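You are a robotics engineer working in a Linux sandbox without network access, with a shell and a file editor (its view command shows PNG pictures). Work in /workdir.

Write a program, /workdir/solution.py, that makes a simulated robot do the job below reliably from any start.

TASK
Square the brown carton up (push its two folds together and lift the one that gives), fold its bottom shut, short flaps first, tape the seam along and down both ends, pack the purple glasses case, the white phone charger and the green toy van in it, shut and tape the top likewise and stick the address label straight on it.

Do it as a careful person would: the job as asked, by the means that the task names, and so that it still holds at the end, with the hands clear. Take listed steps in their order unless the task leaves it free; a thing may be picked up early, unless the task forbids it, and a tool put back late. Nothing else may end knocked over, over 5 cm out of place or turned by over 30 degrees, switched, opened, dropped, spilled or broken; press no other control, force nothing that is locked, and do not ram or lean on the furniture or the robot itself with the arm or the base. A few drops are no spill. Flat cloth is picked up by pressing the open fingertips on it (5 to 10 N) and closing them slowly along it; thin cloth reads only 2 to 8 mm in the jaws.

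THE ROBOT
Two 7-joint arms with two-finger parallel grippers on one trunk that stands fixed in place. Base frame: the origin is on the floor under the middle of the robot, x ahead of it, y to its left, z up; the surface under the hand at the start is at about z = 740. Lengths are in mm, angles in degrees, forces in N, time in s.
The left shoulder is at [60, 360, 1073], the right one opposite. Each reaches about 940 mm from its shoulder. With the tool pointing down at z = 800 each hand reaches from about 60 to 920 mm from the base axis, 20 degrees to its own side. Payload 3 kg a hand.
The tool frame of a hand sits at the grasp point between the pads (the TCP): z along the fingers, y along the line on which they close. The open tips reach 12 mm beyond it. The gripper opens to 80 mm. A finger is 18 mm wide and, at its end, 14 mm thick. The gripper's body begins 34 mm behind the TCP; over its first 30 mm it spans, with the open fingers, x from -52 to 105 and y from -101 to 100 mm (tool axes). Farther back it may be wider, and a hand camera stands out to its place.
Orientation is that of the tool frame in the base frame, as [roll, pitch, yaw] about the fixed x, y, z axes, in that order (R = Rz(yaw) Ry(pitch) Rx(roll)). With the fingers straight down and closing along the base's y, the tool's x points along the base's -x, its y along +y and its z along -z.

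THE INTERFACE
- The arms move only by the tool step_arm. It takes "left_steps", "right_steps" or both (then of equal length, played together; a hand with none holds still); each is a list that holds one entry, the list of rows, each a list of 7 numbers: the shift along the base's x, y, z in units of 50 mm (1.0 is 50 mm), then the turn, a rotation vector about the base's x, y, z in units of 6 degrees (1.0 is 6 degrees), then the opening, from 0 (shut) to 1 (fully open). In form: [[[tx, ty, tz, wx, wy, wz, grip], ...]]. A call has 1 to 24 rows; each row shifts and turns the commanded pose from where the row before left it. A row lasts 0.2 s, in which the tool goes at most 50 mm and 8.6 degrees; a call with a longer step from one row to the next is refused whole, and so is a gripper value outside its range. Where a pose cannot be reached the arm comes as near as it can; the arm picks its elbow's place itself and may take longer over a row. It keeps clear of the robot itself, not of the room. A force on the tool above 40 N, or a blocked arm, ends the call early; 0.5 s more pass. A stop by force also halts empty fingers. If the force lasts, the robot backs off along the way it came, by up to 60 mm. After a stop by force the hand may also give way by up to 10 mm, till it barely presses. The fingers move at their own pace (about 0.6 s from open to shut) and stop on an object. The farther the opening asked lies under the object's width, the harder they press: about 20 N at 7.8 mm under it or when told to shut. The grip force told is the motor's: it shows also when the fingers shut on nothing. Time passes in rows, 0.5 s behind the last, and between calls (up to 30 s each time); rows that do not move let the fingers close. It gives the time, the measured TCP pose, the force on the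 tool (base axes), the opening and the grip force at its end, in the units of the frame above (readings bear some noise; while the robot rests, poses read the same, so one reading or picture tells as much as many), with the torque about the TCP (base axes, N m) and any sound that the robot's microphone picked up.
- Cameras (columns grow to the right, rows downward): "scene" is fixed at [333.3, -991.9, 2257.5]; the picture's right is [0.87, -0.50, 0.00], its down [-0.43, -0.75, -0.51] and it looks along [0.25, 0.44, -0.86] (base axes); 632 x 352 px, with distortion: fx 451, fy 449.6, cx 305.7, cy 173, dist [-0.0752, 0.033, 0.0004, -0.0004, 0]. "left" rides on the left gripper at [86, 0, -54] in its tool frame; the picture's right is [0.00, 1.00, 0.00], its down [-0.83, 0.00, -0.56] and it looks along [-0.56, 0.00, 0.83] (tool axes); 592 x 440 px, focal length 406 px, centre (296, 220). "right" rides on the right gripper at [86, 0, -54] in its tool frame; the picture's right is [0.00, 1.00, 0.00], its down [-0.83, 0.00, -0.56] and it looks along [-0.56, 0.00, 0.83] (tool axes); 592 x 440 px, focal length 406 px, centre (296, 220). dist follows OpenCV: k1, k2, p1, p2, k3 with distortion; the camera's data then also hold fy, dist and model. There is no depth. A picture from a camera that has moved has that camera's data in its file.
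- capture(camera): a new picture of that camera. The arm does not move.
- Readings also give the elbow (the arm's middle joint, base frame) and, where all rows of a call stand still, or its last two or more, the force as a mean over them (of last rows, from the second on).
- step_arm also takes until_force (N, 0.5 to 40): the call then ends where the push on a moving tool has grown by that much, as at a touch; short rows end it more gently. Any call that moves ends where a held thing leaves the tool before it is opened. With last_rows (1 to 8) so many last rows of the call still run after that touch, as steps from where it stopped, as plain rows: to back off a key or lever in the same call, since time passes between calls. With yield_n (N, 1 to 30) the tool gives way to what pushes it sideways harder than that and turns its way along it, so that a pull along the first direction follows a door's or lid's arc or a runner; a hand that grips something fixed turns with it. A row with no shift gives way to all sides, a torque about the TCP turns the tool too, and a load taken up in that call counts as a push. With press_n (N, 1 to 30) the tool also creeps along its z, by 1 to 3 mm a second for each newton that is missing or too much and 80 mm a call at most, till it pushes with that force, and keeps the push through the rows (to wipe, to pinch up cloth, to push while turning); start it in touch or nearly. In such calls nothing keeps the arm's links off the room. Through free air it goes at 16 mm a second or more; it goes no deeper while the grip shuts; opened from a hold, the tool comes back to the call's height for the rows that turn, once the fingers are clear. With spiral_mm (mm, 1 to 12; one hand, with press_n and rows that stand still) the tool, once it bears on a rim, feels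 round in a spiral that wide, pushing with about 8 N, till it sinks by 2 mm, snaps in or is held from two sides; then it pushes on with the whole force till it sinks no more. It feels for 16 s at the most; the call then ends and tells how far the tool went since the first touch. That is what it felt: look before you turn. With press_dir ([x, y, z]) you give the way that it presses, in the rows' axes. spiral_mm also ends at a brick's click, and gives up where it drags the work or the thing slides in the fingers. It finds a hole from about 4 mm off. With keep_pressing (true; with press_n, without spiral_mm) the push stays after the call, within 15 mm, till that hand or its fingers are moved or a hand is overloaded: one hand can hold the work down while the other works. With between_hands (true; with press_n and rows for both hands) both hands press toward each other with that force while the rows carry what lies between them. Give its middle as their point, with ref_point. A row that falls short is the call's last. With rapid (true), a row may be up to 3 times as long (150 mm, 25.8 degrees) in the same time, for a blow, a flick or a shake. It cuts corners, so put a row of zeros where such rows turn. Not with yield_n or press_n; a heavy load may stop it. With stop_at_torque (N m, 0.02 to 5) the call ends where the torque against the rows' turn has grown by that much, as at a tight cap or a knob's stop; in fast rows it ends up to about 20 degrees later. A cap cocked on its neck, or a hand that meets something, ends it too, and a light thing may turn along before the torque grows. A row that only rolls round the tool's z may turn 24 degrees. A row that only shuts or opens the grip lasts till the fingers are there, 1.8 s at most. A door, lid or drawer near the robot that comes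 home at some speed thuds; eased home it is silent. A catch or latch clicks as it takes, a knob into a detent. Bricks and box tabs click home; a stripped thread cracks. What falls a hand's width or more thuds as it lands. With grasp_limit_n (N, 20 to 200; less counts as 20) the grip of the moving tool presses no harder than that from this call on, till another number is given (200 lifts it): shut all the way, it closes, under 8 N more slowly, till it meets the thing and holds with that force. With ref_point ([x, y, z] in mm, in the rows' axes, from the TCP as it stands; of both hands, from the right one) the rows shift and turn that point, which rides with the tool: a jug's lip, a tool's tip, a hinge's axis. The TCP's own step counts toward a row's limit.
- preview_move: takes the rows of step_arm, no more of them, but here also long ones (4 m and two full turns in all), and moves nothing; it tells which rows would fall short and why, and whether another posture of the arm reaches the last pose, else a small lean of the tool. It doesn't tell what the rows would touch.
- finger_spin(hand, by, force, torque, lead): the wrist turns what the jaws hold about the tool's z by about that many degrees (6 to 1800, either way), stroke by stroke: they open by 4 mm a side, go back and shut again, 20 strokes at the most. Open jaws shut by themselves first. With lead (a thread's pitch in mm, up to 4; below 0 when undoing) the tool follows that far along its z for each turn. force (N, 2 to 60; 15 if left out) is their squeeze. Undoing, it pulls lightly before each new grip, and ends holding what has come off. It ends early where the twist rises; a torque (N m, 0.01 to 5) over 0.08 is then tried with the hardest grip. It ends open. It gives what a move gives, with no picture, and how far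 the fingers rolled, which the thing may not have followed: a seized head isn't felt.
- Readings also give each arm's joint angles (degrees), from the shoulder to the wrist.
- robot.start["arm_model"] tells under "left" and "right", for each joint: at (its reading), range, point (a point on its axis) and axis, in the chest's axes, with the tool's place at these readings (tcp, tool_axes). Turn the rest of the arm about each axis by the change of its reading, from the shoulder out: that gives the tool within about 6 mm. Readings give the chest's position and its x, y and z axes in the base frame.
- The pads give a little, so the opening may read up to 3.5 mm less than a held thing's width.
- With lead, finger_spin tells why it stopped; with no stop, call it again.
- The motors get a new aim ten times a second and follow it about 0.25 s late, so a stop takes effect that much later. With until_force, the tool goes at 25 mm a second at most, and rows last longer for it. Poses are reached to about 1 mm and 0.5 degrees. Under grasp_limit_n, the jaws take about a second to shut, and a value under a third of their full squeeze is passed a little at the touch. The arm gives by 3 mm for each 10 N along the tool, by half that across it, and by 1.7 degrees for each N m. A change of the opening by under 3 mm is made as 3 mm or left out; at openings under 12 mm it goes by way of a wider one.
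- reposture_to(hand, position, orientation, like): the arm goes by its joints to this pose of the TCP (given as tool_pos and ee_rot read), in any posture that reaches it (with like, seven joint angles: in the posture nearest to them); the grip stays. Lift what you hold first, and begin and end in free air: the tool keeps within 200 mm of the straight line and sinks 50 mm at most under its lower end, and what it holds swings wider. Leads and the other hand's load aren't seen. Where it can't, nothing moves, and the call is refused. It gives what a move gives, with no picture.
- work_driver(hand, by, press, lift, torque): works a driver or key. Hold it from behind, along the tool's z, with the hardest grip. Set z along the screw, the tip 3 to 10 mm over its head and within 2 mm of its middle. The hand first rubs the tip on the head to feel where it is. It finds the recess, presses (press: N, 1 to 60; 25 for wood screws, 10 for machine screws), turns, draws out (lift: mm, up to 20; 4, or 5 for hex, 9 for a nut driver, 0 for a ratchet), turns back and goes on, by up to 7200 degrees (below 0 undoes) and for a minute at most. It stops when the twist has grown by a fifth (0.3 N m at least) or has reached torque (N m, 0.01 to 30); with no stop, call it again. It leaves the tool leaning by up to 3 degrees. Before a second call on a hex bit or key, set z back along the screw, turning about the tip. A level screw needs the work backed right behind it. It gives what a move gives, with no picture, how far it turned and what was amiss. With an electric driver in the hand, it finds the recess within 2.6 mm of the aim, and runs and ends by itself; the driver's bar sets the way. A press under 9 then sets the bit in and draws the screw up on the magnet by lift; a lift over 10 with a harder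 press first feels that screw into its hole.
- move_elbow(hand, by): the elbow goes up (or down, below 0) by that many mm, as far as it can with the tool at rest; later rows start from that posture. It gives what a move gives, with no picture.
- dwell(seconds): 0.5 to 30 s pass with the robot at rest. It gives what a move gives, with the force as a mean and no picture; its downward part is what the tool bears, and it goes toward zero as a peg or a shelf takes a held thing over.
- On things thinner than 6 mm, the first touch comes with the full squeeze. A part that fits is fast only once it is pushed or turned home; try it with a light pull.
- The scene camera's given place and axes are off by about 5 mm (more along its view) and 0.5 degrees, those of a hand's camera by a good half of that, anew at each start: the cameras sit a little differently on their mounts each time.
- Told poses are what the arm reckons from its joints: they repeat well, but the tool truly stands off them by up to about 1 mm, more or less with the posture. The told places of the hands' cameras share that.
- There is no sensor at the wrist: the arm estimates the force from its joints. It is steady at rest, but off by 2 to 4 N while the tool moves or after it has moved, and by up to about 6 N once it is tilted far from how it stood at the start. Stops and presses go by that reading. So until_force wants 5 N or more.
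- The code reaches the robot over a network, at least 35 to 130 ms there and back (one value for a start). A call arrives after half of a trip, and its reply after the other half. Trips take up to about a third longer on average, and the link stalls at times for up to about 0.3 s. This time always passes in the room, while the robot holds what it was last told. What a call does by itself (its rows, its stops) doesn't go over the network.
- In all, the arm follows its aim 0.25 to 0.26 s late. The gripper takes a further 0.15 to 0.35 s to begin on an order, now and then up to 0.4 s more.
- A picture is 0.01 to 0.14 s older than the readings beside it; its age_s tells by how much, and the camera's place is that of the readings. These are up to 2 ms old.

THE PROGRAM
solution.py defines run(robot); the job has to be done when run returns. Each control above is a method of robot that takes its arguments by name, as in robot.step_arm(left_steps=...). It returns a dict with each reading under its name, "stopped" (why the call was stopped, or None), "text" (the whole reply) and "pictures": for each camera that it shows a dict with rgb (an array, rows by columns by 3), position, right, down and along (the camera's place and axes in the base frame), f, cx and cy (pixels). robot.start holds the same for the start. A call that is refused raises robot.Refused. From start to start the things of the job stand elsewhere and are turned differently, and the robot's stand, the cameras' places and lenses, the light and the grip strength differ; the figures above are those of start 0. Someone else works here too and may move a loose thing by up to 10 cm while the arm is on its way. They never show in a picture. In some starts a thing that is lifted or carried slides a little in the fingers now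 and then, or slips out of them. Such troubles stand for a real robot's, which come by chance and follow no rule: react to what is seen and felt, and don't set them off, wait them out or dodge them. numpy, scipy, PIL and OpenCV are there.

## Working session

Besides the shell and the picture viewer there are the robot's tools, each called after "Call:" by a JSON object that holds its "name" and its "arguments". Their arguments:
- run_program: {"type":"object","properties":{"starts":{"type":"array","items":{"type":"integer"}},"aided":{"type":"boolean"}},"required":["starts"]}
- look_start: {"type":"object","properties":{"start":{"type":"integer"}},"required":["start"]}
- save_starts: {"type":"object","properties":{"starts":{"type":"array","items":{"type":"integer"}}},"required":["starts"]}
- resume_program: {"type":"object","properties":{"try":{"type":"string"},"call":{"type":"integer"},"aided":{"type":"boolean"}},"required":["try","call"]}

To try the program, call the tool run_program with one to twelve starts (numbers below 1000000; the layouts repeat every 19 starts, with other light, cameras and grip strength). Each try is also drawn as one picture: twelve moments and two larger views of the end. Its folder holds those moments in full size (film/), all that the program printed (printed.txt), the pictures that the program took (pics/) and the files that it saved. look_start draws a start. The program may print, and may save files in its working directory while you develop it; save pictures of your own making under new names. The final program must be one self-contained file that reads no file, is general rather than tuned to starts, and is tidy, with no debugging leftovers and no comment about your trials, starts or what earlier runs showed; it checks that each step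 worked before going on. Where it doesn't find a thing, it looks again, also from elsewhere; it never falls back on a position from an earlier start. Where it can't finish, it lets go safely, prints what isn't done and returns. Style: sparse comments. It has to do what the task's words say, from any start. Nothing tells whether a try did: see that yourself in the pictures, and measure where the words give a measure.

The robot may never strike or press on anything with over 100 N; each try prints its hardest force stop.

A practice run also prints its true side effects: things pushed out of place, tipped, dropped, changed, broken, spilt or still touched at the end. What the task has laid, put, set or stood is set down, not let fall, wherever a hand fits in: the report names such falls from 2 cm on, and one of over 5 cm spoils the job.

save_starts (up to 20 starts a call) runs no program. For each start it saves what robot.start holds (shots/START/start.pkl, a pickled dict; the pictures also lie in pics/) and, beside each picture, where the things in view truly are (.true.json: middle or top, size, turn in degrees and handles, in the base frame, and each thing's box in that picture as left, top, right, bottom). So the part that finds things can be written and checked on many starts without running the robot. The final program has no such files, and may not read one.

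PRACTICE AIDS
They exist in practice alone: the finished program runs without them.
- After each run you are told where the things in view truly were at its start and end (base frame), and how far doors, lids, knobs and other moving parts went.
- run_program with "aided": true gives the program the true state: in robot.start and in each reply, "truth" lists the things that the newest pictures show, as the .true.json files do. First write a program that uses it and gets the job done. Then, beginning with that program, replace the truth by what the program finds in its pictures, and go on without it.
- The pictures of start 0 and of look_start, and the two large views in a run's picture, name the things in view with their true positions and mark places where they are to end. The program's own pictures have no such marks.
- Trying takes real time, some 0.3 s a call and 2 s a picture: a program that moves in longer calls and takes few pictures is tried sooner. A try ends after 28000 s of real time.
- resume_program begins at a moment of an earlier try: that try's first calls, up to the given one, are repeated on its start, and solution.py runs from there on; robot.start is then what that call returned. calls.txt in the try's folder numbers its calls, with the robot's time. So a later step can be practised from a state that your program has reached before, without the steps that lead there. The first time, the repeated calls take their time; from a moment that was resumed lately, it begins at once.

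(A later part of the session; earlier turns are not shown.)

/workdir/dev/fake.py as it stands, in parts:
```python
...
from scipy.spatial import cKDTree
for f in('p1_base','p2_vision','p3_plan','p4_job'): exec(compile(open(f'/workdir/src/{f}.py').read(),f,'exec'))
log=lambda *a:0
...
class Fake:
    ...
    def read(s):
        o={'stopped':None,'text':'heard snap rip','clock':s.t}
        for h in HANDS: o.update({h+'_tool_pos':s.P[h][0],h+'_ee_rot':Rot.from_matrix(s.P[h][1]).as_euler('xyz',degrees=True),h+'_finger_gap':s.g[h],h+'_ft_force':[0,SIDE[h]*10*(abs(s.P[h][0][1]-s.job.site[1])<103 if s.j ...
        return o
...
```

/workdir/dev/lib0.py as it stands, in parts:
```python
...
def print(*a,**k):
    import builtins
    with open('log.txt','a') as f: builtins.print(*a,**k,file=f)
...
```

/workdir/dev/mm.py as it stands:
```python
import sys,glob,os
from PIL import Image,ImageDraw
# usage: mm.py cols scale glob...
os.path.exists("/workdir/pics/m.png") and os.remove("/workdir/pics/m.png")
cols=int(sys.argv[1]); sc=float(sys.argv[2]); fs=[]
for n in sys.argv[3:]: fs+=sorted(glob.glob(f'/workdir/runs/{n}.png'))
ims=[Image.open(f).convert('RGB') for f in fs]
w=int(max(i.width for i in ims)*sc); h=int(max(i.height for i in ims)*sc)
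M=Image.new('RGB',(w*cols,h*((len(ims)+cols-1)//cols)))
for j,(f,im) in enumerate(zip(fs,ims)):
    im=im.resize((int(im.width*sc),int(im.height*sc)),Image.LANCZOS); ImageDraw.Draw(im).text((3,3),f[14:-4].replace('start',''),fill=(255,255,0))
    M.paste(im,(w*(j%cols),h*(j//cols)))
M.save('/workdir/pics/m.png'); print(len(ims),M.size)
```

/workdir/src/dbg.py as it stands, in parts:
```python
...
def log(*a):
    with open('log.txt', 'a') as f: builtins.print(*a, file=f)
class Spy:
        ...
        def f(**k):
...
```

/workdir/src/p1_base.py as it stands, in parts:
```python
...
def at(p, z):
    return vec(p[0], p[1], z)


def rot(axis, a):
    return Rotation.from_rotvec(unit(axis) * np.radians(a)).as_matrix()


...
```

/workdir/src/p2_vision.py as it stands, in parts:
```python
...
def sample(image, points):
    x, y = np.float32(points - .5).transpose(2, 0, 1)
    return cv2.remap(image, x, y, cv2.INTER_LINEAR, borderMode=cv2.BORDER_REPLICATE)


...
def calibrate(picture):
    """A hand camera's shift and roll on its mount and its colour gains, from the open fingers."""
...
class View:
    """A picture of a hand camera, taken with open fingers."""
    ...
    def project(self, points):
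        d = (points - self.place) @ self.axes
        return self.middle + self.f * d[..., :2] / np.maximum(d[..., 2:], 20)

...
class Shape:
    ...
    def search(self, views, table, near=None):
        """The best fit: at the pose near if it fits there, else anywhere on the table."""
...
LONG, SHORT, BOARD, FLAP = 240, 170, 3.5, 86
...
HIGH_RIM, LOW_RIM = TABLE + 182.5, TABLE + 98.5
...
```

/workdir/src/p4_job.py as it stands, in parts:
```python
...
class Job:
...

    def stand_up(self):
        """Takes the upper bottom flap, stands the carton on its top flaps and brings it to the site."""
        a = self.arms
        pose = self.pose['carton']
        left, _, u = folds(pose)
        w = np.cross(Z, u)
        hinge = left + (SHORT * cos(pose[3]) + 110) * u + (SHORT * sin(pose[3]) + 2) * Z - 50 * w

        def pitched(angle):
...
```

```bash
cd /workdir && grep -H "snap, rip" runs/047*/log.txt | cut -c1-60; grep -H -B1 -A3 "tape:437" runs/047*/log.txt | grep "tape:44[23]" | sed 's/|.*@/@/' | cut -c10-110; python3 dev/mm.py 2 1 '047_start114/v279s' '047_start114/v281r' '047_start114/v280l' '047_start114/v342l'
```

```text
runs/047_start114/log.txt:307 t631 tape:443 R 824,-130,987 F
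runs/047_start121/log.txt:271 t573 tape:443 R 821,-130,987 F
runs/047_start121/log.txt:282 t607 tape:464 R 378,-129,932 F
runs/047_start127/log.txt:267 t563 tape:443 R 823,-128,987 F
runs/047_start128/log.txt:314 t691 tape:443 R 850,-164,988 F
runs/047_start128/log.txt:324 t723 tape:461 R 378,-86,886 F-
runs/047_start128/log.txt:325 t726 tape:464 R 414,-91,932 F-
runs/047_start128/log.txt:354 t786 tape:443 R 855,-153,987 F
runs/047_start128/log.txt:365 t822 tape:464 R 417,-88,932 F-
runs/047_start131/log.txt:280 t595 tape:443 R 824,-204,987 F
start114/log.txt-111 t233 tape:442 R 834,-131,1042 F-2,1,-4 g22 @640,-132,927 bf0 
start114/log.txt-112 t236 tape:443 R 822,-132,1071 F3,0,-4 g22 @640,-132,927 bf0 heard: rip
start114/log.txt-270 t558 tape:442 R 839,-129,970 F2,1,20 g22 @641,-129,843 tf0 
start114/log.txt-271 t561 tape:443 R 823,-131,987 F2,-2,-3 g22 @641,-128,843 tf0 
start114/log.txt-306 t628 tape:442 R 836,-129,958 F-3,2,-4 g22 @640,-129,843 tf0 
start114/log.txt-307 t631 tape:443 R 824,-130,987 F3,1,-3 g22 @640,-129,843 tf0 heard: rip, snap, rip
start121/log.txt-98 t216 tape:442 R 838,-135,1041 F-0,-0,0 g22 @642,-130,927 bf0 
start121/log.txt-99 t219 tape:443 R 826,-135,1070 F3,-2,-3 g22 @642,-130,927 bf0 heard: rip
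start121/log.txt-270 t571 tape:442 R 834,-130,957 F-3,-3,-3 g22 @640,-128,843 tf0 
start121/log.txt-271 t573 tape:443 R 821,-130,987 F3,-4,-2 g22 @640,-128,843 tf0 heard: rip, snap, ri
start127/log.txt-107 t234 tape:442 R 840,-134,1041 F2,2,-7 g22 @642,-132,927 bf0 
start127/log.txt-108 t237 tape:443 R 827,-134,1071 F6,2,-6 g22 @642,-132,927 bf0 heard: rip
start127/log.txt-266 t560 tape:442 R 835,-127,958 F2,1,-6 g22 @639,-130,843 tf0 
start127/log.txt-267 t563 tape:443 R 823,-128,987 F7,3,-7 g22 @639,-130,843 tf0 heard: rip, snap, rip
start128/log.txt-94 t213 tape:442 R 864,-160,1042 F1,1,-5 g22 @672,-131,927 bf-9 
start128/log.txt-95 t216 tape:443 R 851,-159,1071 F6,-1,-4 g22 @672,-131,927 bf-9 heard: rip
start128/log.txt-135 t309 tape:442 R 870,-158,1044 F1,1,-4 g22 @676,-131,927 bf-7 
start128/log.txt-136 t312 tape:443 R 857,-157,1072 F6,0,-6 g22 @676,-132,927 bf-7 heard: rip
start128/log.txt-313 t688 tape:442 R 862,-165,959 F1,0,-5 g22 @668,-129,843 tf-10 
start128/log.txt-314 t691 tape:443 R 850,-164,988 F5,0,-7 g22 @668,-129,843 tf-10 heard: rip, snap, r
start128/log.txt-353 t783 tape:442 R 867,-154,958 F0,0,-3 g22 @674,-128,843 tf-9 
start128/log.txt-354 t786 tape:443 R 855,-153,987 F6,0,-5 g22 @674,-128,843 tf-9 heard: rip, snap, ri
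start131/log.txt-109 t242 tape:442 R 840,-210,1042 F-0,1,-4 g22 @644,-205,927 bf-1 
start131/log.txt-110 t245 tape:443 R 827,-209,1071 F5,-0,-3 g22 @643,-205,927 bf-1 heard: rip
start131/log.txt-279 t592 tape:442 R 837,-203,958 F0,-0,-3 g22 @640,-206,843 tf0 
start131/log.txt-280 t595 tape:443 R 824,-204,987 F5,1,-3 g22 @640,-206,843 tf0 heard: rip, snap, rip
4 (1264, 880)
```

View /workdir/pics/m.png

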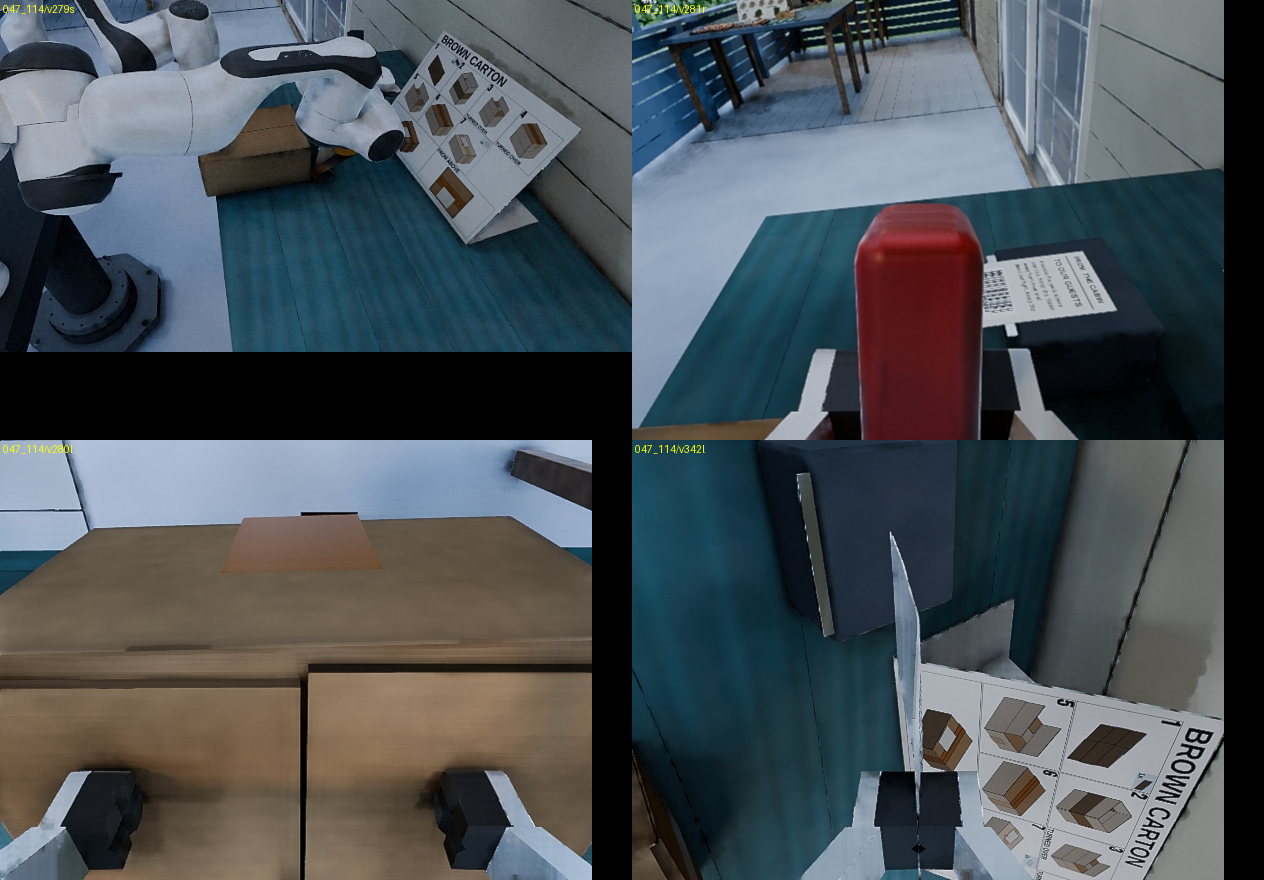

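```bash
cd /workdir && dev/lg 047_start121 tape_top | sed -n '13,40p' | sed 's/|.*@/@/' | cut -c1-120; dev/lg 047_start128 tape_top | grep -e heard | sed 's/|.*@/@/' | cut -c1-120 | head -14; for r in 114 121 127 131; do grep -B1 "   tail" runs/047_start$r/log.txt | grep look_from | cut -d' ' -f1 | tr '\n' ' '; done; python3 dev/mm.py 4 .54 '047_start114/v329l' '047_start114/v330r' '047_start121/v29[23]*' '047_start127/v2[89][09]*' '047_start131/v30[23]*'
```

```text
268 t569 tape:437 R 843,-164,970 F-3,-1,-2 g22 @640,-128,843 tf0 
269 t570 tape:437 R 843,-130,960 F-3,-4,-1 g22 @640,-128,843 tf0 
270 t571 tape:442 R 834,-130,957 F-3,-3,-3 g22 @640,-128,843 tf0 
271 t573 tape:443 R 821,-130,987 F3,-4,-2 g22 @640,-128,843 tf0 heard: rip, snap, rip
272 t576 tape:449 R 806,-129,1036 F0,-4,1 g22 @640,-128,843 tf0 heard: rip
273 t579 tape:450 R 761,-129,1043 F1,-2,13 g22 @640,-128,843 tf0 heard: rip
274 t581 tape:451 R 717,-128,1043 F2,-1,15 g22 @640,-128,843 tf0 heard: rip
275 t587 tape:454 L 640,-66,862 F1,0,-1 g80 @640,-128,843 tf0 
276 t588 tape:456 L 640,-66,859 F-7,3,16 g80 @640,-128,843 tf0 
277 t593 tape:457 R 538,-129,995 F0,-4,6 g22 @640,-128,843 tf0 heard: rip, rip
278 t595 tape:457 R 504,-129,976 F0,-3,4 g22 @640,-128,843 tf0 heard: rip
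279 t598 tape:458 R 385,-129,977 F-1,-2,6 g22 @640,-128,843 tf0 heard: rip, rip
280 t603 tape:459 R 337,-129,922 F-2,-3,0 g22 @640,-128,843 tf0 
281 t605 tape:461 R 343,-129,886 F-7,-1,2 g22 @642,-128,843 tf0 heard: rip, rip
282 t607 tape:464 R 378,-129,932 F-6,-1,-1 g22 @642,-128,843 tf0 heard: snap, rip, snap, rip
283 t610 tape:469 R 336,-129,930 F-1,-2,-1 g22 @642,-128,843 tf0 
284 t613 tape:470 R 336,-388,1023 F-3,-3,-2 g22 @642,-128,843 tf0 heard: snap
285 t616 put:124 R 713,-657,898 F-4,0,-2 g22 @642,-128,843 tf0 
286 t618 lower:100 R 712,-657,777 F0,2,-3 g22 @642,-128,843 tf0 
287 t619 lower:101 R 713,-658,768 F0,2,0 g22 @642,-128,843 tf0 TOUCH
288 t623 release:129 R 710,-658,899 F0,3,1 g50 @642,-128,843 tf0 
289 t625 release:129 L 642,-16,908 F0,-1,-1 g80 @642,-128,843 tf0 
290 t630 look_from:42 L 490,-70,934 F-1,-1,0 g80 R 782,-229,934 F-2,2,2 g80 @642,-128,843 tf0 
291 t632 look_from:42 L 490,-70,933 F0,-1,0 g80 R 789,-190,934 F-2,2,0 g80 @642,-128,843 tf0 
   tail 0.48 0.25
   tail 0.93 0.64
294 t635 look_from:42 L 610,20,1083 F-1,-1,0 g80 R 609,-279,1084 F-1,2,-1 g80 @642,-128,843 tf0 
   see carton 0.93 [ 643.2 -131.     0.7   90.2   91.1] true @642,-128,843 tf0 0.1s
314 t691 tape:443 R 850,-164,988 F5,0,-7 g22 @668,-129,843 tf-10 heard: rip, snap, rip
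315 t694 tape:449 R 834,-161,1038 F0,0,-5 g22 @668,-129,843 tf-10 heard: rip
316 t697 tape:450 R 790,-152,1044 F3,0,4 g22 @668,-129,843 tf-10 heard: rip
317 t699 tape:451 R 746,-145,1044 F3,0,7 g22 @668,-129,843 tf-10 heard: rip
320 t711 tape:457 R 570,-117,997 F2,1,3 g22 @668,-129,843 tf-10 heard: rip, rip
321 t713 tape:457 R 536,-111,978 F1,-1,2 g22 @669,-129,843 tf-10 heard: rip
322 t716 tape:458 R 420,-92,977 F2,-1,0 g22 @669,-129,843 tf-10 heard: rip, rip
323 t721 tape:459 R 372,-84,922 F-2,2,-5 g22 @670,-129,843 tf-10 heard: rip
324 t723 tape:461 R 378,-86,886 F-7,2,-5 g22 @674,-128,843 tf-9 heard: rip, snap, rip
325 t726 tape:464 R 414,-91,932 F-2,0,-6 g22 @674,-128,843 tf-9 heard: snap, rip
354 t786 tape:443 R 855,-153,987 F6,0,-5 g22 @674,-128,843 tf-9 heard: rip, snap, rip
355 t789 tape:449 R 839,-150,1037 F3,0,-3 g22 @674,-128,843 tf-9 heard: rip
356 t792 tape:450 R 795,-142,1044 F2,-1,7 g22 @674,-128,843 tf-9 heard: rip
357 t794 tape:451 R 750,-136,1044 F3,0,10 g22 @674,-128,843 tf-9 heard: rip
133 328 120 291 129 288 131 301 8 (1276, 474)
```

View /workdir/pics/m.png

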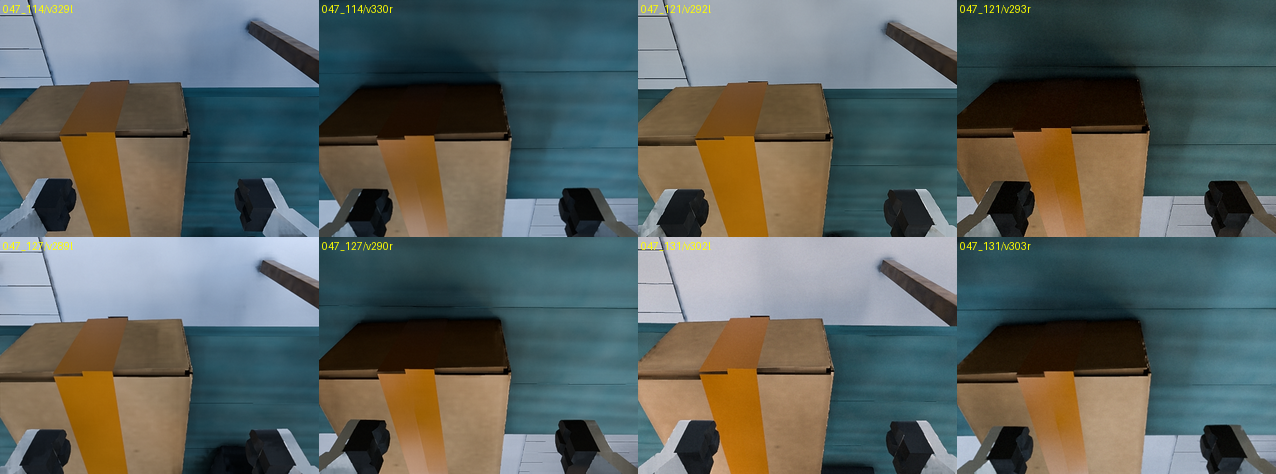

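```bash
cd /workdir && cat > dev/tails.py <<'EOF'
"""tails.py RUNGLOB : rectified end walls from the check_tails pictures"""
import sys,glob,json,re
for f in('p1_base','p2_vision'): exec(open(f'/workdir/src/{f}.py').read())
def load(f):
    j=json.load(open(f[:-4]+'.json')); j['rgb']=cv2.imread(f)[...,::-1]; return j
rows=[]
for d in sorted(glob.glob(f'/workdir/runs/{sys.argv[1]}*')):
    L=open(d+'/log.txt').read().split('\n'); cal={h:calibrate(load(sorted(glob.glob(f'{d}/v*{h}.png'))[0])) for h in 'lr'}; tiles=[]
    for i,l in enumerate(L):
        if l.startswith('   tail') and not L[i-1].startswith('   tail'):
            n=int(L[i-1].split()[0]); see=next(x for x in L[i:] if 'see carton' in x); q=[float(x) for x in re.search(r'\[(.*?)\]',see)[1].split()]
            stage=[x for x in L[:i] if x.startswith('== ') and 'done' not in x][-1]
            top=(HIGH_RIM if 'bottom' in stage else LOW_RIM)+1.5*BOARD; G=rot(Z,q[2])
            for k,h,s in ((1,'l',-1),(2,'r',1)):
                v=View(load(f'{d}/v{n+k:03d}{h}.png'),cal[h]); zz,yy=np.mgrid[10:-110:-1,-60:60:1.]
                P=np.stack([zz*0+s*123.5,yy,zz],-1)@G.T+at(q,top); im=sample(v.rgb,v.project(P))
                red=np.log((im[...,0]+.005)/(im[...,1]+.005)); c=red[:,50:70].mean(1)-np.r_[red[:,5:25].T,red[:,95:115].T].mean(0)
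                on=c>.5*np.median(c[22:38]); end=next((k for k in range(22,120) if not on[k:k+3].any()),120)-10
                im=np.uint8(np.clip(im/im[20:].mean()*110,0,255))[...,::-1].copy()
                for z in (0,25,50,75): cv2.line(im,(0,10+z),(10,10+z),(255,255,255))
                cv2.putText(im,f'{d[-3:]} {stage[8]}{"nf"[s>0]} {end}',(2,116),0,.4,(0,255,255)); tiles.append(im)
    if tiles: rows.append(np.hstack((tiles+[tiles[0]*0]*6)[:6]))
rows+=[rows[0]*0]*(len(rows)%2)
cv2.imwrite('/workdir/pics/m.png',np.hstack([np.vstack(rows[:len(rows)//2]),np.vstack(rows[len(rows)//2:])]))
EOF
python3 dev/tails.py 047
```

```text
(no output)
```

View /workdir/pics/m.png

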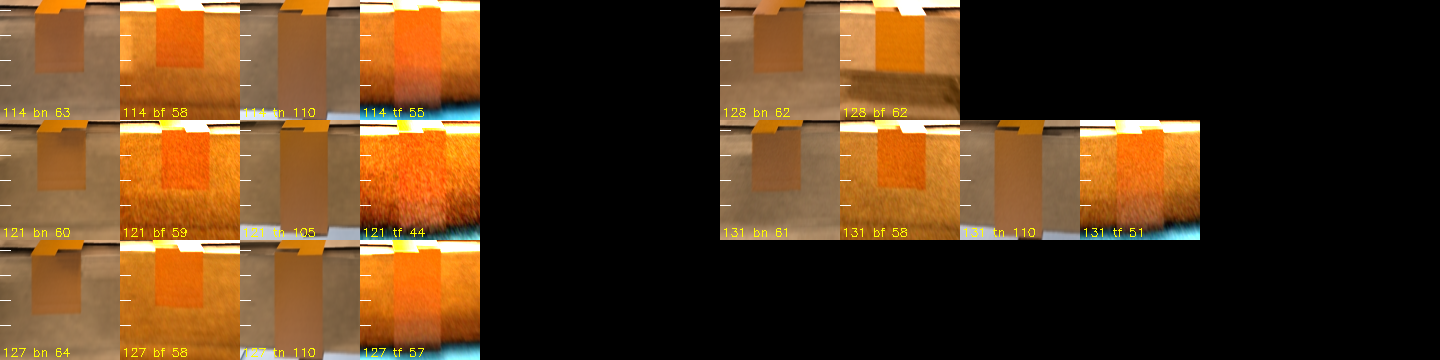

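```bash
cd /workdir && cat > dev/ev.py <<'EOF'
"""ev.py RUNGLOB : events - true places of things whenever they change, touches, extra sounds"""
import sys,glob,re,ast
for d in sorted(glob.glob(f'/workdir/runs/{sys.argv[1]}*')):
    out=[]; last={}; st=''; n=0
    for l in open(d+'/log.txt'):
        if l.startswith('== ') and 'done' not in l: st=l.split()[1]; continue
        if l[0].isdigit(): n=l.split()[0]
        m=re.match(r'   see (.*?) (-?\d\.\d\d) .*true (\(.*\)) ',l)
        if m:
            c,y,t=ast.literal_eval(m[3]); k=m[1].split()[-1]; v=(*map(round,c),round(y),t)
            if k in last and max(abs(a-b) for a,b in zip(v[:4],last[k][:4]))>2: out.append(f'{n}:{k}{last[k][:2]+last[k][3:4]}->{v[:2]+v[3:]}'.replace(' ',''))
            last[k]=v
        elif 'changed' in l and 'lower' not in l and 'stand_up' not in l: out.append(f'{n}:TOUCH@{l.split()[2]}')
        elif 'lower:' in l and len(sys.argv)>2 and 'changed' in l: out.append(f'{n}:z{l.split()[4].split(",")[2]}')
        elif 'heard' in l:
            h=l.split('heard:')[1].strip().replace('rip, ','').replace('rip','').strip(', ')
            if h and not (h=='snap' and not l.strip().endswith('rip')): out.append(f'{n}:"{l.split("heard:")[1].strip()}"')
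        elif 'leant' in l or 'blocked' in l or 'left the tool' in l or 'limit' in l: out.append(f'{n}:{l.split("@")[-1].strip()[:90]}')
    print(d.split('/')[-1],*out)
EOF
python3 dev/ev.py 047 z
```

```text
047_start114 13:z769 23:z765 129:z769 164:charger(649,32,61)->(810,323,45,0) 178:z774 200:z777 204:660,-132,742 bf-1 the left wrist leant on something, up to 23 N 208:case(782,36,115)->(604,213,90,0) 221:z772 285:z768 296:gun(767,-617,-8)->(837,-628,-8,0) 307:"rip, snap, rip" 324:z770 362:label(915,83,-87)->(631,-173,-89,0)
047_start117 13:z765 18:TOUCH@take:109 20:case(772,22,69)->(719,34,69,0) 30:z768
047_start121 13:z769 116:z769 165:z775 184:z771 187:van(776,132,6)->(785,142,90,0) 200:z778 204:660,-130,742 bf0 the left wrist leant on something, up to 10 N 208:case(629,53,166)->(678,294,135,0) 221:z772 271:"rip, snap, rip" 282:"snap, rip, snap, rip" 287:z768 325:label(907,39,-121)->(633,-171,-90,0)
047_start127 13:z768 125:z768 173:z775 194:z780 198:642,-130,742 bf-1 the left wrist leant on something, up to 19 N 203:case(659,89,126)->(860,342,135,0) 217:z770 267:"rip, snap, rip" 284:z768 322:label(797,100,-96)->(634,-170,-89,0)
047_start128 13:z768 116:z769 153:z771 202:z774 221:z772 224:van(836,256,99)->(815,275,90,0) 227:TOUCH@take:109 229:van(815,275,90)->(760,325,91,0) 244:z777 252:case(726,109,-27)->(666,366,45,0) 265:z773 314:"rip, snap, rip" 324:"rip, snap, rip" 325:"snap, rip" 334:z769 354:"rip, snap, rip" 365:"snap, rip, snap, rip"
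047_start131 18:z771 28:z765 127:z769 162:charger(680,-72,-105)->(792,215,-90,0) 168:charger(792,215,-90)->(884,195,-87,0) 184:z775 192:van(781,-38,-8)->(667,215,-180,0) 205:z780 209:661,-201,742 bf-1 the left forearm leant on something, up to 7 N 230:z772 280:"rip, snap, rip" 297:z769 335:label(875,-45,-90)->(631,-243,-89,0)
```

```bash
cd /workdir && wc -l src/*.py && cat src/p1_base.py
```

```text
   79 src/dbg.py
   14 src/mk.py
  206 src/p1_base.py
  260 src/p2_vision.py
  149 src/p3_plan.py
  722 src/p4_job.py
 1430 total
"""Squares a carton up, shuts and tapes its bottom, packs it, shuts and tapes its top and labels it."""
import copy
import itertools
from contextlib import suppress

import cv2
import numpy as np
from scipy.optimize import minimize
from scipy.spatial.transform import Rotation

X, Y, Z = np.eye(3)
HANDS = ('left', 'right')
SIDE = {'left': 1, 'right': -1}
TABLE = 740.0


class Trouble(Exception):
    """A step did not work."""


def vec(*v):
    return np.array(v[0] if len(v) == 1 else v, float)


def unit(v):
    return vec(v) / np.linalg.norm(v)


def sin(a):
    return np.sin(np.radians(a))


def cos(a):
    return np.cos(np.radians(a))


def wrap(a, period=360):
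    return (a + period / 2) % period - period / 2


def heading(v):
    return np.degrees(np.arctan2(v[1], v[0]))


def level(a):
    return vec(cos(a), sin(a), 0)


def at(p, z):
    return vec(p[0], p[1], z)


def rot(axis, a):
    return Rotation.from_rotvec(unit(axis) * np.radians(a)).as_matrix()


def angle_between(R, Q):
    return np.degrees(Rotation.from_matrix(R @ Q.T).magnitude())


def frame(z, x):
    z = unit(z)
    x = unit(x - z * (x @ z))
    return np.column_stack([x, np.cross(z, x), z])


def down(camera, lean=0):
    """Fingers down, the camera toward the level direction given; a lean above 0 raises the camera."""
    return frame(camera * sin(lean) - Z * cos(lean), camera * cos(lean) + Z * sin(lean))


DOWN = down(-X)
SHOULDER = {'left': vec(60, 360, 1073), 'right': vec(60, -360, 1073)}
MID_AZIMUTH = {'left': 115, 'right': 245}


def azimuth(hand, R):
    """The camera's heading, counted within the range that the wrist can roll through."""
    a = heading(np.cross(Z, R[:, 1])) if abs(R[2, 1]) < .5 else heading(R[:, 0])
    return MID_AZIMUTH[hand] + wrap(a - MID_AZIMUTH[hand])


def reach_left(hand, p, R):
    """How many mm the arm could stretch beyond this pose."""
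    d = R.T @ (SHOULDER[hand] - p) + 207 * Z
    return 715 - np.hypot(np.hypot(d[0], d[1]) - 88, d[2])


def within_reach(hand, p, R):
    for _ in range(3):
        p = p + unit(at(SHOULDER[hand] - p, 0)) * max(0, 2 - reach_left(hand, p, R))
    return p


class Arms:
    """Moves the hands through waypoints (position, orientation, gap, least rows); None keeps a value."""

    def __init__(self, robot):
        self.robot = robot
        self.now = robot.start
        self.grip = {h: 0 if self.now[h + '_grasp_force'] > 5 else self.gap(h) / 80 for h in HANDS}
        self.heard = ''
        self.sync()

    def sync(self):
        self.aim = {h: self.pose(h) for h in HANDS}

    def pose(self, h):
        return vec(self.now[h + '_tool_pos']), Rotation.from_euler('xyz', self.now[h + '_ee_rot'], degrees=True).as_matrix()

    def p(self, h):
        return self.aim[h][0].copy()

    def R(self, h):
        return self.aim[h][1].copy()

    def gap(self, h):
        return self.now[h + '_finger_gap']

    def force(self, h):
        return vec(self.now[h + '_ft_force'])

    def leg(self, h, p, R, n):
        """n rows from the aim to this pose, bent toward the shoulder where the arm is too short."""
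        p0, R0 = self.aim[h]
        spin = Rotation.from_matrix(R @ R0.T).as_rotvec()
        places = [p0] + [within_reach(h, p0 + (p - p0) * k, Rotation.from_rotvec(spin * k).as_matrix() @ R0)
                         for k in np.arange(1, n + 1) / n]
        return np.c_[np.diff(places, axis=0) / 50, np.tile(np.degrees(spin) / 6 / n, (n, 1))]

    def plan(self, ways, step, turn):
        rows = {h: [] for h in ways}
        grip = dict(self.grip)
        for points in itertools.zip_longest(*ways.values()):
            goals, n = {}, 1
            for h, point in zip(ways, points):
                p, R, gap, least = (*(point or ()), None, None, None, None)[:4]
                p, R = goals[h] = self.p(h) if p is None else vec(p), self.R(h) if R is None else R
                if gap is not None:
                    grip[h] = float(np.clip(gap / 80, 0, 1))
                n = max(n, least or 1, int(np.ceil(max(np.linalg.norm(p - self.p(h)) / step, angle_between(R, self.R(h)) / turn))))
            for n in range(n, 3 * n + 1):
                legs = {h: self.leg(h, *goal, n) for h, goal in goals.items()}
                if all(np.linalg.norm(leg[:, :3], axis=1).max() < .98 for leg in legs.values()):
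                    break
            for h, leg in legs.items():
                rows[h] += [row + [grip[h]] for row in leg.tolist()]
                self.aim[h] = self.p(h) + 50 * leg[:, :3].sum(0), goals[h][1]
        return rows

    def go(self, left=None, right=None, step=45, turn=8, **options):
        """Returns True where it ended at the touch that until_force asked for."""
        rows = self.plan({h: w for h, w in zip(HANDS, (left, right)) if w}, step, turn)
        for i in range(0, max(map(len, rows.values())), 24):
            part = {h: r[i:i + 24] for h, r in rows.items()}
            try:
                self.now = self.robot.step_arm(**{h + '_steps': [r] for h, r in part.items()}, **options)
            except self.robot.Refused as why:
                self.sync()
                raise Trouble(f'a move was refused: {why}')
            self.grip.update({h: r[-1][6] for h, r in part.items()})
            lines = self.now['text'].split('\n')
            self.heard += ''.join(' ' + line.strip() for line in lines if line.startswith('heard'))
            why = self.now['stopped'] or next((line for line in lines if 'out of reach' in line), None)
            if why:
                self.sync()
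                if 'until_force' in options and 'as was asked' in why:
                    return True
                raise Trouble(why)
        return False

    def move(self, h, *way, **options):
        return self.go(**{h: way}, **options)

    def both(self, pairs, **options):
        return self.go([pair[0] for pair in pairs], [pair[1] for pair in pairs], **options)

    def path(self, h, p, R, gap=None, over=None):
        """Waypoints to a pose, rolling the wrist the way that it can go, and by way of the height over."""
        p0, R0 = self.aim[h]
        a, b = (p0, vec(p)) if over is None else (at(p0, max(p0[2], over)), at(p, max(p[2], over)))
        way = [(a,)] if a[2] > p0[2] + 1 else []
        roll = azimuth(h, R) - azimuth(h, R0)
        if abs(roll) > 120:
            way.append(((a + b) / 2, rot(Z, roll / 2) @ R0))
        way.append((b, R, gap))
        return way + ([(p,)] if b[2] > p[2] + 1 else [])

    def travel(self, h, p, R, gap=None, over=None):
        self.move(h, *self.path(h, p, R, gap, over))

    def reposture(self, h, p, R):
        """Goes to a pose in free air with the elbow up and the wrist unflipped."""
        like = [0, 15, 0, 100, 0, 75, float(SIDE[h] * (azimuth(h, R) - 180))]
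        try:
            self.now = self.robot.reposture_to(hand=h, position=p.tolist(), like=like,
                                               orientation=Rotation.from_matrix(R).as_euler('xyz', degrees=True).tolist())
            self.sync()
        except self.robot.Refused:
            self.travel(h, p, R)

    def shut(self, *hands):
        self.go(**{h: [(None, None, 0, 6)] for h in hands})

    def back_off(self, h, by, gap=None):
        self.move(h, (None, None, gap, 4 if gap else 1), (self.p(h) - by * self.R(h)[:, 2],), step=20)
```

```bash
cd /workdir && cat src/p2_vision.py
```

```text
# ---------------------------------------------------------------- seeing

CAMERA_PLACE = vec(86, 0, -54)
FINGER_MARKS = vec([59.8, 393], [532.2, 393])
FINGER_DEPTH = 85
FINGER_OUTLINE = np.int32([[0, 360], [60, 305], [160, 305], [165, 440], [0, 440]])
# The ranges of hue, of saturation and of brightness, the table's being 1.
COLOURS = {'table': (160, 212, .18, 1, .2, 9), 'card': (12, 52, .24, 1, .2, 9), 'white': (0, 360, 0, .17, .95, 9),
           'purple': (235, 305, .28, 1, .2, 9), 'green': (85, 160, .35, 1, .2, 9), 'red': (-25, 14, .35, 1, .35, 9),
           'slate': (198, 260, .05, 1, 0, .95), 'black': (-140, 150, 0, 1, 0, .3)}


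def sample(image, points):
    x, y = np.float32(points - .5).transpose(2, 0, 1)
    return cv2.remap(image, x, y, cv2.INTER_LINEAR, borderMode=cv2.BORDER_REPLICATE)


def finger_mark(grey, guess, side):
    """The apex of the V in which an open finger's white body meets its black pad."""
    spots = np.mgrid[-36:37, -36:37].reshape(2, -1).T + guess
    arms = [unit((side * .48, -.88)), unit((side * .46, .89))]
    normals = [side * np.sign(a[1]) * vec(a[1], -a[0]) for a in arms]
    contrast = []
    for a, n in zip(arms, normals):
        line = spots[:, None] + np.arange(6, 36, 2)[:, None] * a
        contrast.append((sample(grey, line - 2 * n) - sample(grey, line + 2 * n)).mean(1))
    apex = spots[np.argmax(np.minimum(*contrast))]
    across, offsets = np.arange(-5, 5.01, .25), []
    for a, n in zip(arms, normals):
        profile = sample(grey, apex + np.arange(10, 32)[:, None, None] * a + across[:, None] * n).mean(0)
        edge = -np.diff(profile)
        edge = np.maximum(0, edge - .3 * edge.max())
        offsets.append(n @ apex + edge @ (across[1:] - .125) / edge.sum())
    return np.linalg.solve(normals, offsets)


def calibrate(picture):
    """A hand camera's shift and roll on its mount and its colour gains, from the open fingers."""
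    rgb = np.float32(picture['rgb'])
    a, b = (finger_mark(rgb.mean(2), m, s) for m, s in zip(FINGER_MARKS, (1, -1)))
    middle = vec(picture['cx'], picture['cy'])
    depth = FINGER_DEPTH * np.ptp(FINGER_MARKS[:, 0]) / np.linalg.norm(b - a)
    roll = rot(Z, -heading(b - a))
    nominal = FINGER_DEPTH * np.r_[(FINGER_MARKS.mean(0) - middle) / picture['f'], 1]
    seen = depth * np.r_[((a + b) / 2 - middle) / picture['f'], 1]
    patch = np.mgrid[-3:4, -6:7].transpose(1, 2, 0)
    white = sample(rgb, np.vstack([patch + a - (10, 0), patch + b + (10, 0)])).mean((0, 1))
    return nominal - roll @ seen, roll, white.mean() / white


class View:
    """A picture of a hand camera, taken with open fingers."""

    def __init__(self, picture, calibration):
        shift, roll, gains = calibration
        axes = np.column_stack([picture['right'], picture['down'], picture['along']])
        self.place, self.axes = vec(picture['position']) + axes @ shift, axes @ roll
        self.f, self.middle = picture['f'], vec(picture['cx'], picture['cy'])
        self.rgb = rgb = cv2.GaussianBlur(np.float32(picture['rgb'] * gains / 255), (0, 0), .8)
        self.hsv = cv2.cvtColor(rgb, cv2.COLOR_RGB2HSV).transpose(2, 0, 1)
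        h, s, v = self.hsv
        teal = v[(np.abs(h - 190) < 12) & (s > .25)]
        v /= np.median(teal) if teal.size > 5000 else .4
        self.known = np.ones(rgb.shape[:2], np.uint8)
        cv2.fillPoly(self.known, [FINGER_OUTLINE], 0)
        self.known &= self.known[:, ::-1]
        self.masks = {}

    def mask(self, colours):
        if colours not in self.masks:
            h, s, v = self.hsv
            m = np.zeros(h.shape, bool)
            for h0, h1, s0, s1, v0, v1 in (COLOURS[c] for c in colours.split()):
                m |= ((h - h0) % 360 <= h1 - h0) & (s >= s0) & (s <= s1) & (v >= v0) & (v <= v1)
            m = cv2.morphologyEx(np.uint8(m), cv2.MORPH_CLOSE, np.ones((5, 5)))
            self.masks[colours] = m & self.known
        return self.masks[colours]

    def without(self, parts):
        """The same view with the outlines of these parts left out."""
        view, drawn = copy.copy(self), np.zeros_like(self.known)
        for part in parts:
            cv2.fillConvexPoly(drawn, cv2.convexHull(np.int32(self.project(part))), 1)
        view.known, view.masks = self.known & ~cv2.dilate(drawn, np.ones((9, 9))), {}
        return view

    def project(self, points):
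        d = (points - self.place) @ self.axes
        return self.middle + self.f * d[..., :2] / np.maximum(d[..., 2:], 20)

    def hit(self, pixels, z):
        d = np.c_[(vec(pixels) + .5 - self.middle) / self.f, np.ones(len(pixels))] @ self.axes.T
        return self.place + d * (z - self.place[2]) / np.minimum(d[:, 2:], -.05)

    def redness(self, points):
        red, green, _ = sample(self.rgb, self.project(points)[None])[0].mean(0)
        return np.log((red + .005) / (green + .005))

    def shows(self, points):
        """The share of these points that lies within the picture."""
        return np.mean(np.all(np.abs(self.project(points) - self.middle) < self.middle, axis=1))

    def overlap(self, parts, colours, ring=0):
        """Counts the seen pixels, and those of that colour, in the outline of convex parts and in a ring round it."""
        outlines = [self.project(part) - .5 for part in parts]
        corners = np.vstack(outlines)
        x0, y0 = np.maximum(corners.min(0) - ring - 1, 0).astype(int)
        x1, y1 = np.minimum(corners.max(0) + ring + 2, self.known.shape[::-1]).astype(int)
        if x1 <= x0 or y1 <= y0:
            return np.zeros(4)
        drawn = np.zeros((y1 - y0, x1 - x0), np.uint8)
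        for outline in outlines:
            cv2.fillConvexPoly(drawn, cv2.convexHull(np.int32(np.round((outline - (x0, y0)) * 16))), 1, shift=4)
        known, mask = self.known[y0:y1, x0:x1], self.mask(colours)[y0:y1, x0:x1]
        rim = cv2.dilate(drawn, np.ones((2 * ring + 1,) * 2)) - drawn if ring else drawn[:1, :1]
        return vec([cv2.countNonZero(a & b) if a.shape == b.shape else 0 for a in (drawn, rim) for b in (known, mask)])

    def seeds(self, colours, z, width):
        """Middles of the patches of that colour that are about so wide, as points at the height z."""
        room = cv2.distanceTransform(self.mask(colours), cv2.DIST_L2, 5)
        found = []
        for _ in range(30):
            _, r, _, pixel = cv2.minMaxLoc(room)
            if r < 4:
                break
            point = self.hit([pixel], z)[0]
            if .25 < r * ((point - self.place) @ self.axes[:, 2]) / self.f / width < .95:
                found.append(point)
            cv2.circle(room, pixel, int(1.5 * r), 0, -1)
        return found

    def table(self):
        """The outline of the part of the table that is seen."""
        m = cv2.morphologyEx(self.mask('table'), cv2.MORPH_OPEN, np.ones((9, 9)))
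        outline = max(cv2.findContours(m, cv2.RETR_EXTERNAL, cv2.CHAIN_APPROX_SIMPLE)[0], key=cv2.contourArea)
        return self.hit(outline[:, 0], TABLE)[:, :2]


def inside(outline, p):
    return cv2.pointPolygonTest(outline, (float(p[0]), float(p[1])), True)


def block(xs, ys, zs):
    return vec(list(itertools.product(xs, ys, zs)))


def rounded(length, width, r, zs, x=0, y=0):
    return vec([(x + np.sign(cos(a)) * (length / 2 - r) + r * cos(a), y + np.sign(sin(a)) * (width / 2 - r) + r * sin(a), z)
                for a in range(9, 360, 18) for z in zs])


class Shape:
    """A thing's looks. Its pose is x, y, turn and whatever else build takes."""

    def __init__(self, name, colours, build, height, width, turns, extra=(), ground=None):
        self.name, self.colours, self.build, self.ground = name, colours, build, ground
        self.height, self.width, self.turns, self.extra = height, width, turns, extra

    def parts(self, pose):
        c, s = cos(pose[2]), sin(pose[2])
        turn = vec([c, s, 0], [-s, c, 0], Z)
        return [part @ turn + at(pose, TABLE) for part in self.build(*pose[3:])]

    def score(self, views, pose):
        """Near 1 where the colour fills the outline and ends there."""
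        parts = self.parts(pose)
        area, filled, rim, spilt = sum(v.overlap(parts, self.colours, 4 if self.width < 100 else 10) for v in views)
        if area < 300 or max(v.shows(np.vstack(parts)) for v in views) < .35:
            return 0
        score = filled / area - spilt / max(rim, 1)
        if self.ground:
            _, _, rim, ground = sum(v.overlap(parts, self.ground, 7) for v in views)
            score -= max(0, .5 - ground / max(rim, 1))
        return score

    def fit(self, views, pose, scale=12):
        def misfit(q):
            area, filled, _, _ = sum(v.overlap(self.parts(q), self.colours) for v in views)
            return area - 2 * filled

        pose = vec(pose)
        for s in (scale, 3):
            simplex = np.vstack([pose, pose + np.diag([s, s, s * .6] + [s * .6] * (len(pose) - 3))])
            pose = minimize(misfit, pose, method='Nelder-Mead',
                            options={'initial_simplex': simplex, 'xatol': .15, 'fatol': np.inf, 'maxfev': 350}).x
        return self.score(views, pose), pose

    def search(self, views, table, near=None):
        """The best fit: at the pose near if it fits there, else anywhere on the table."""
        fits = [] if near is None else [self.fit(views, near)]
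        if fits and fits[0][0] > .8:
            return fits[0]
        extra = self.extra if near is None else near[3:]
        spots = [p for v in views for p in v.seeds(self.colours, TABLE + self.height, self.width)
                 if inside(table, p) > 15 and p[0] < 1000]
        guesses = [np.r_[p[:2], a, extra] for p in spots for a in self.turns]
        guesses.sort(key=lambda q: -self.score(views, q))
        return max(fits + [self.fit(views, q) for q in guesses[:5]], key=lambda f: f[0], default=(0, None))


# The carton: lengths between its creases, its board, and its pivots' heights when it stands on its flaps or its bottom.
LONG, SHORT, BOARD, FLAP = 240, 170, 3.5, 86
HALF_LONG, HALF_SHORT = (LONG + BOARD) / 2, (SHORT + BOARD) / 2
HIGH_RIM, LOW_RIM = TABLE + 182.5, TABLE + 98.5


def tube(shear):
    """The four walls with their flaps unfolded: along the long walls, across them, along the creases."""
    a, b = vec(LONG / 2, 0, 0), SHORT / 2 * level(shear)
    corners = [-a - b, a - b, a + b, b - a]
    walls = []
    for i, (p, q) in enumerate(zip(corners, corners[1:] + corners[:1])):
        along = unit(q - p)
        out, half = BOARD * np.cross(along, Z), 132.5 if i % 2 else 136
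        walls.append(vec([c + o + w * Z for c in (p + along, q - along) for o in (0, out) for w in (-half, half)]))
    return walls


def lying(shear):
    lift = BOARD + SHORT / 2 * sin(shear)
    return [wall[:, (0, 2, 1)] + lift * Z for wall in tube(shear)]


def standing(shear):
    return [np.vstack(tube(shear)) + 136 * Z]


def box(rim, long_flaps=(90, 90), short_flaps=(90, 90)):
    """The squared carton, seam along x, with its upper flaps folded in by these angles."""
    h = rim - TABLE
    parts = [block((-123.5, 123.5), (-88.5, 88.5), (0, h + BOARD))]
    for s, a, b in zip((1, -1), long_flaps, short_flaps):
        parts.append(vec([(x, s * (HALF_SHORT - r * sin(a)), h + BOARD + r * cos(a)) for x in (-119, 119) for r in (0, FLAP)]))
        parts.append(vec([(s * (HALF_LONG - r * sin(b)), y, h + r * cos(b)) for y in (-84, 84) for r in (0, FLAP)]))
    return parts


def rigid(*parts):
    return lambda: parts


HALF_TURN, FULL_TURN, ABOUT_X = range(0, 180, 20), range(0, 360, 20), range(-30, 31, 15)
LYING = Shape('carton', 'card', lying, 12, 272, range(-135, -44, 15), (2,))
STANDING = Shape('carton', 'card black', standing, 136, 200, range(-120, -59, 15), (27,))
BOTTOM_UP = Shape('carton', 'card black', lambda a, b: box(HIGH_RIM, (a, b)), 186, 177, ABOUT_X, (47, 47))
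OPEN_BOX = Shape('carton', 'card black purple', lambda a, b, c, d: box(LOW_RIM, (a, b), (c, d)), 140, 200, ABOUT_X,
                 (0, 0, 0, 0))
SHUT_BOX = Shape('carton', 'card black', lambda a, b: box(LOW_RIM, (a, b)), 102, 177, ABOUT_X, (47, 47))
GUN = Shape('tape gun', 'red', rigid(rounded(72, 72, 36, (57,)), rounded(132, 21.5, 6, (16, 43), -120.5, -27)),
            57, 72, range(-180, 180, 6))
LABEL, STUCK_LABEL = (Shape('label', 'white', rigid(block((-57.3, 57.3), (-38.3, 38.3), (z,))), z, 76, range(-80, 81, 20),
                            ground=ground) for z, ground in ((75, 'slate'), (104, 'card')))
CASE = Shape('glasses case', 'purple', rigid(np.vstack([rounded(152, 52.7, 14, (9, 28.5)), rounded(142, 43, 9, (0, 36))])),
             18, 55, HALF_TURN)
CHARGER = Shape('charger', 'white', rigid(np.vstack([rounded(54, 46, 6, (5, 25)), rounded(50, 42, 4, (2, 28))])),
                14, 55, HALF_TURN)
VAN = Shape('toy van', 'white green', rigid(block((-42, 42), (-18, 18), (6, 20)), block((-42, 26), (-17, 17), (20, 38))),
            20, 45, FULL_TURN)
```

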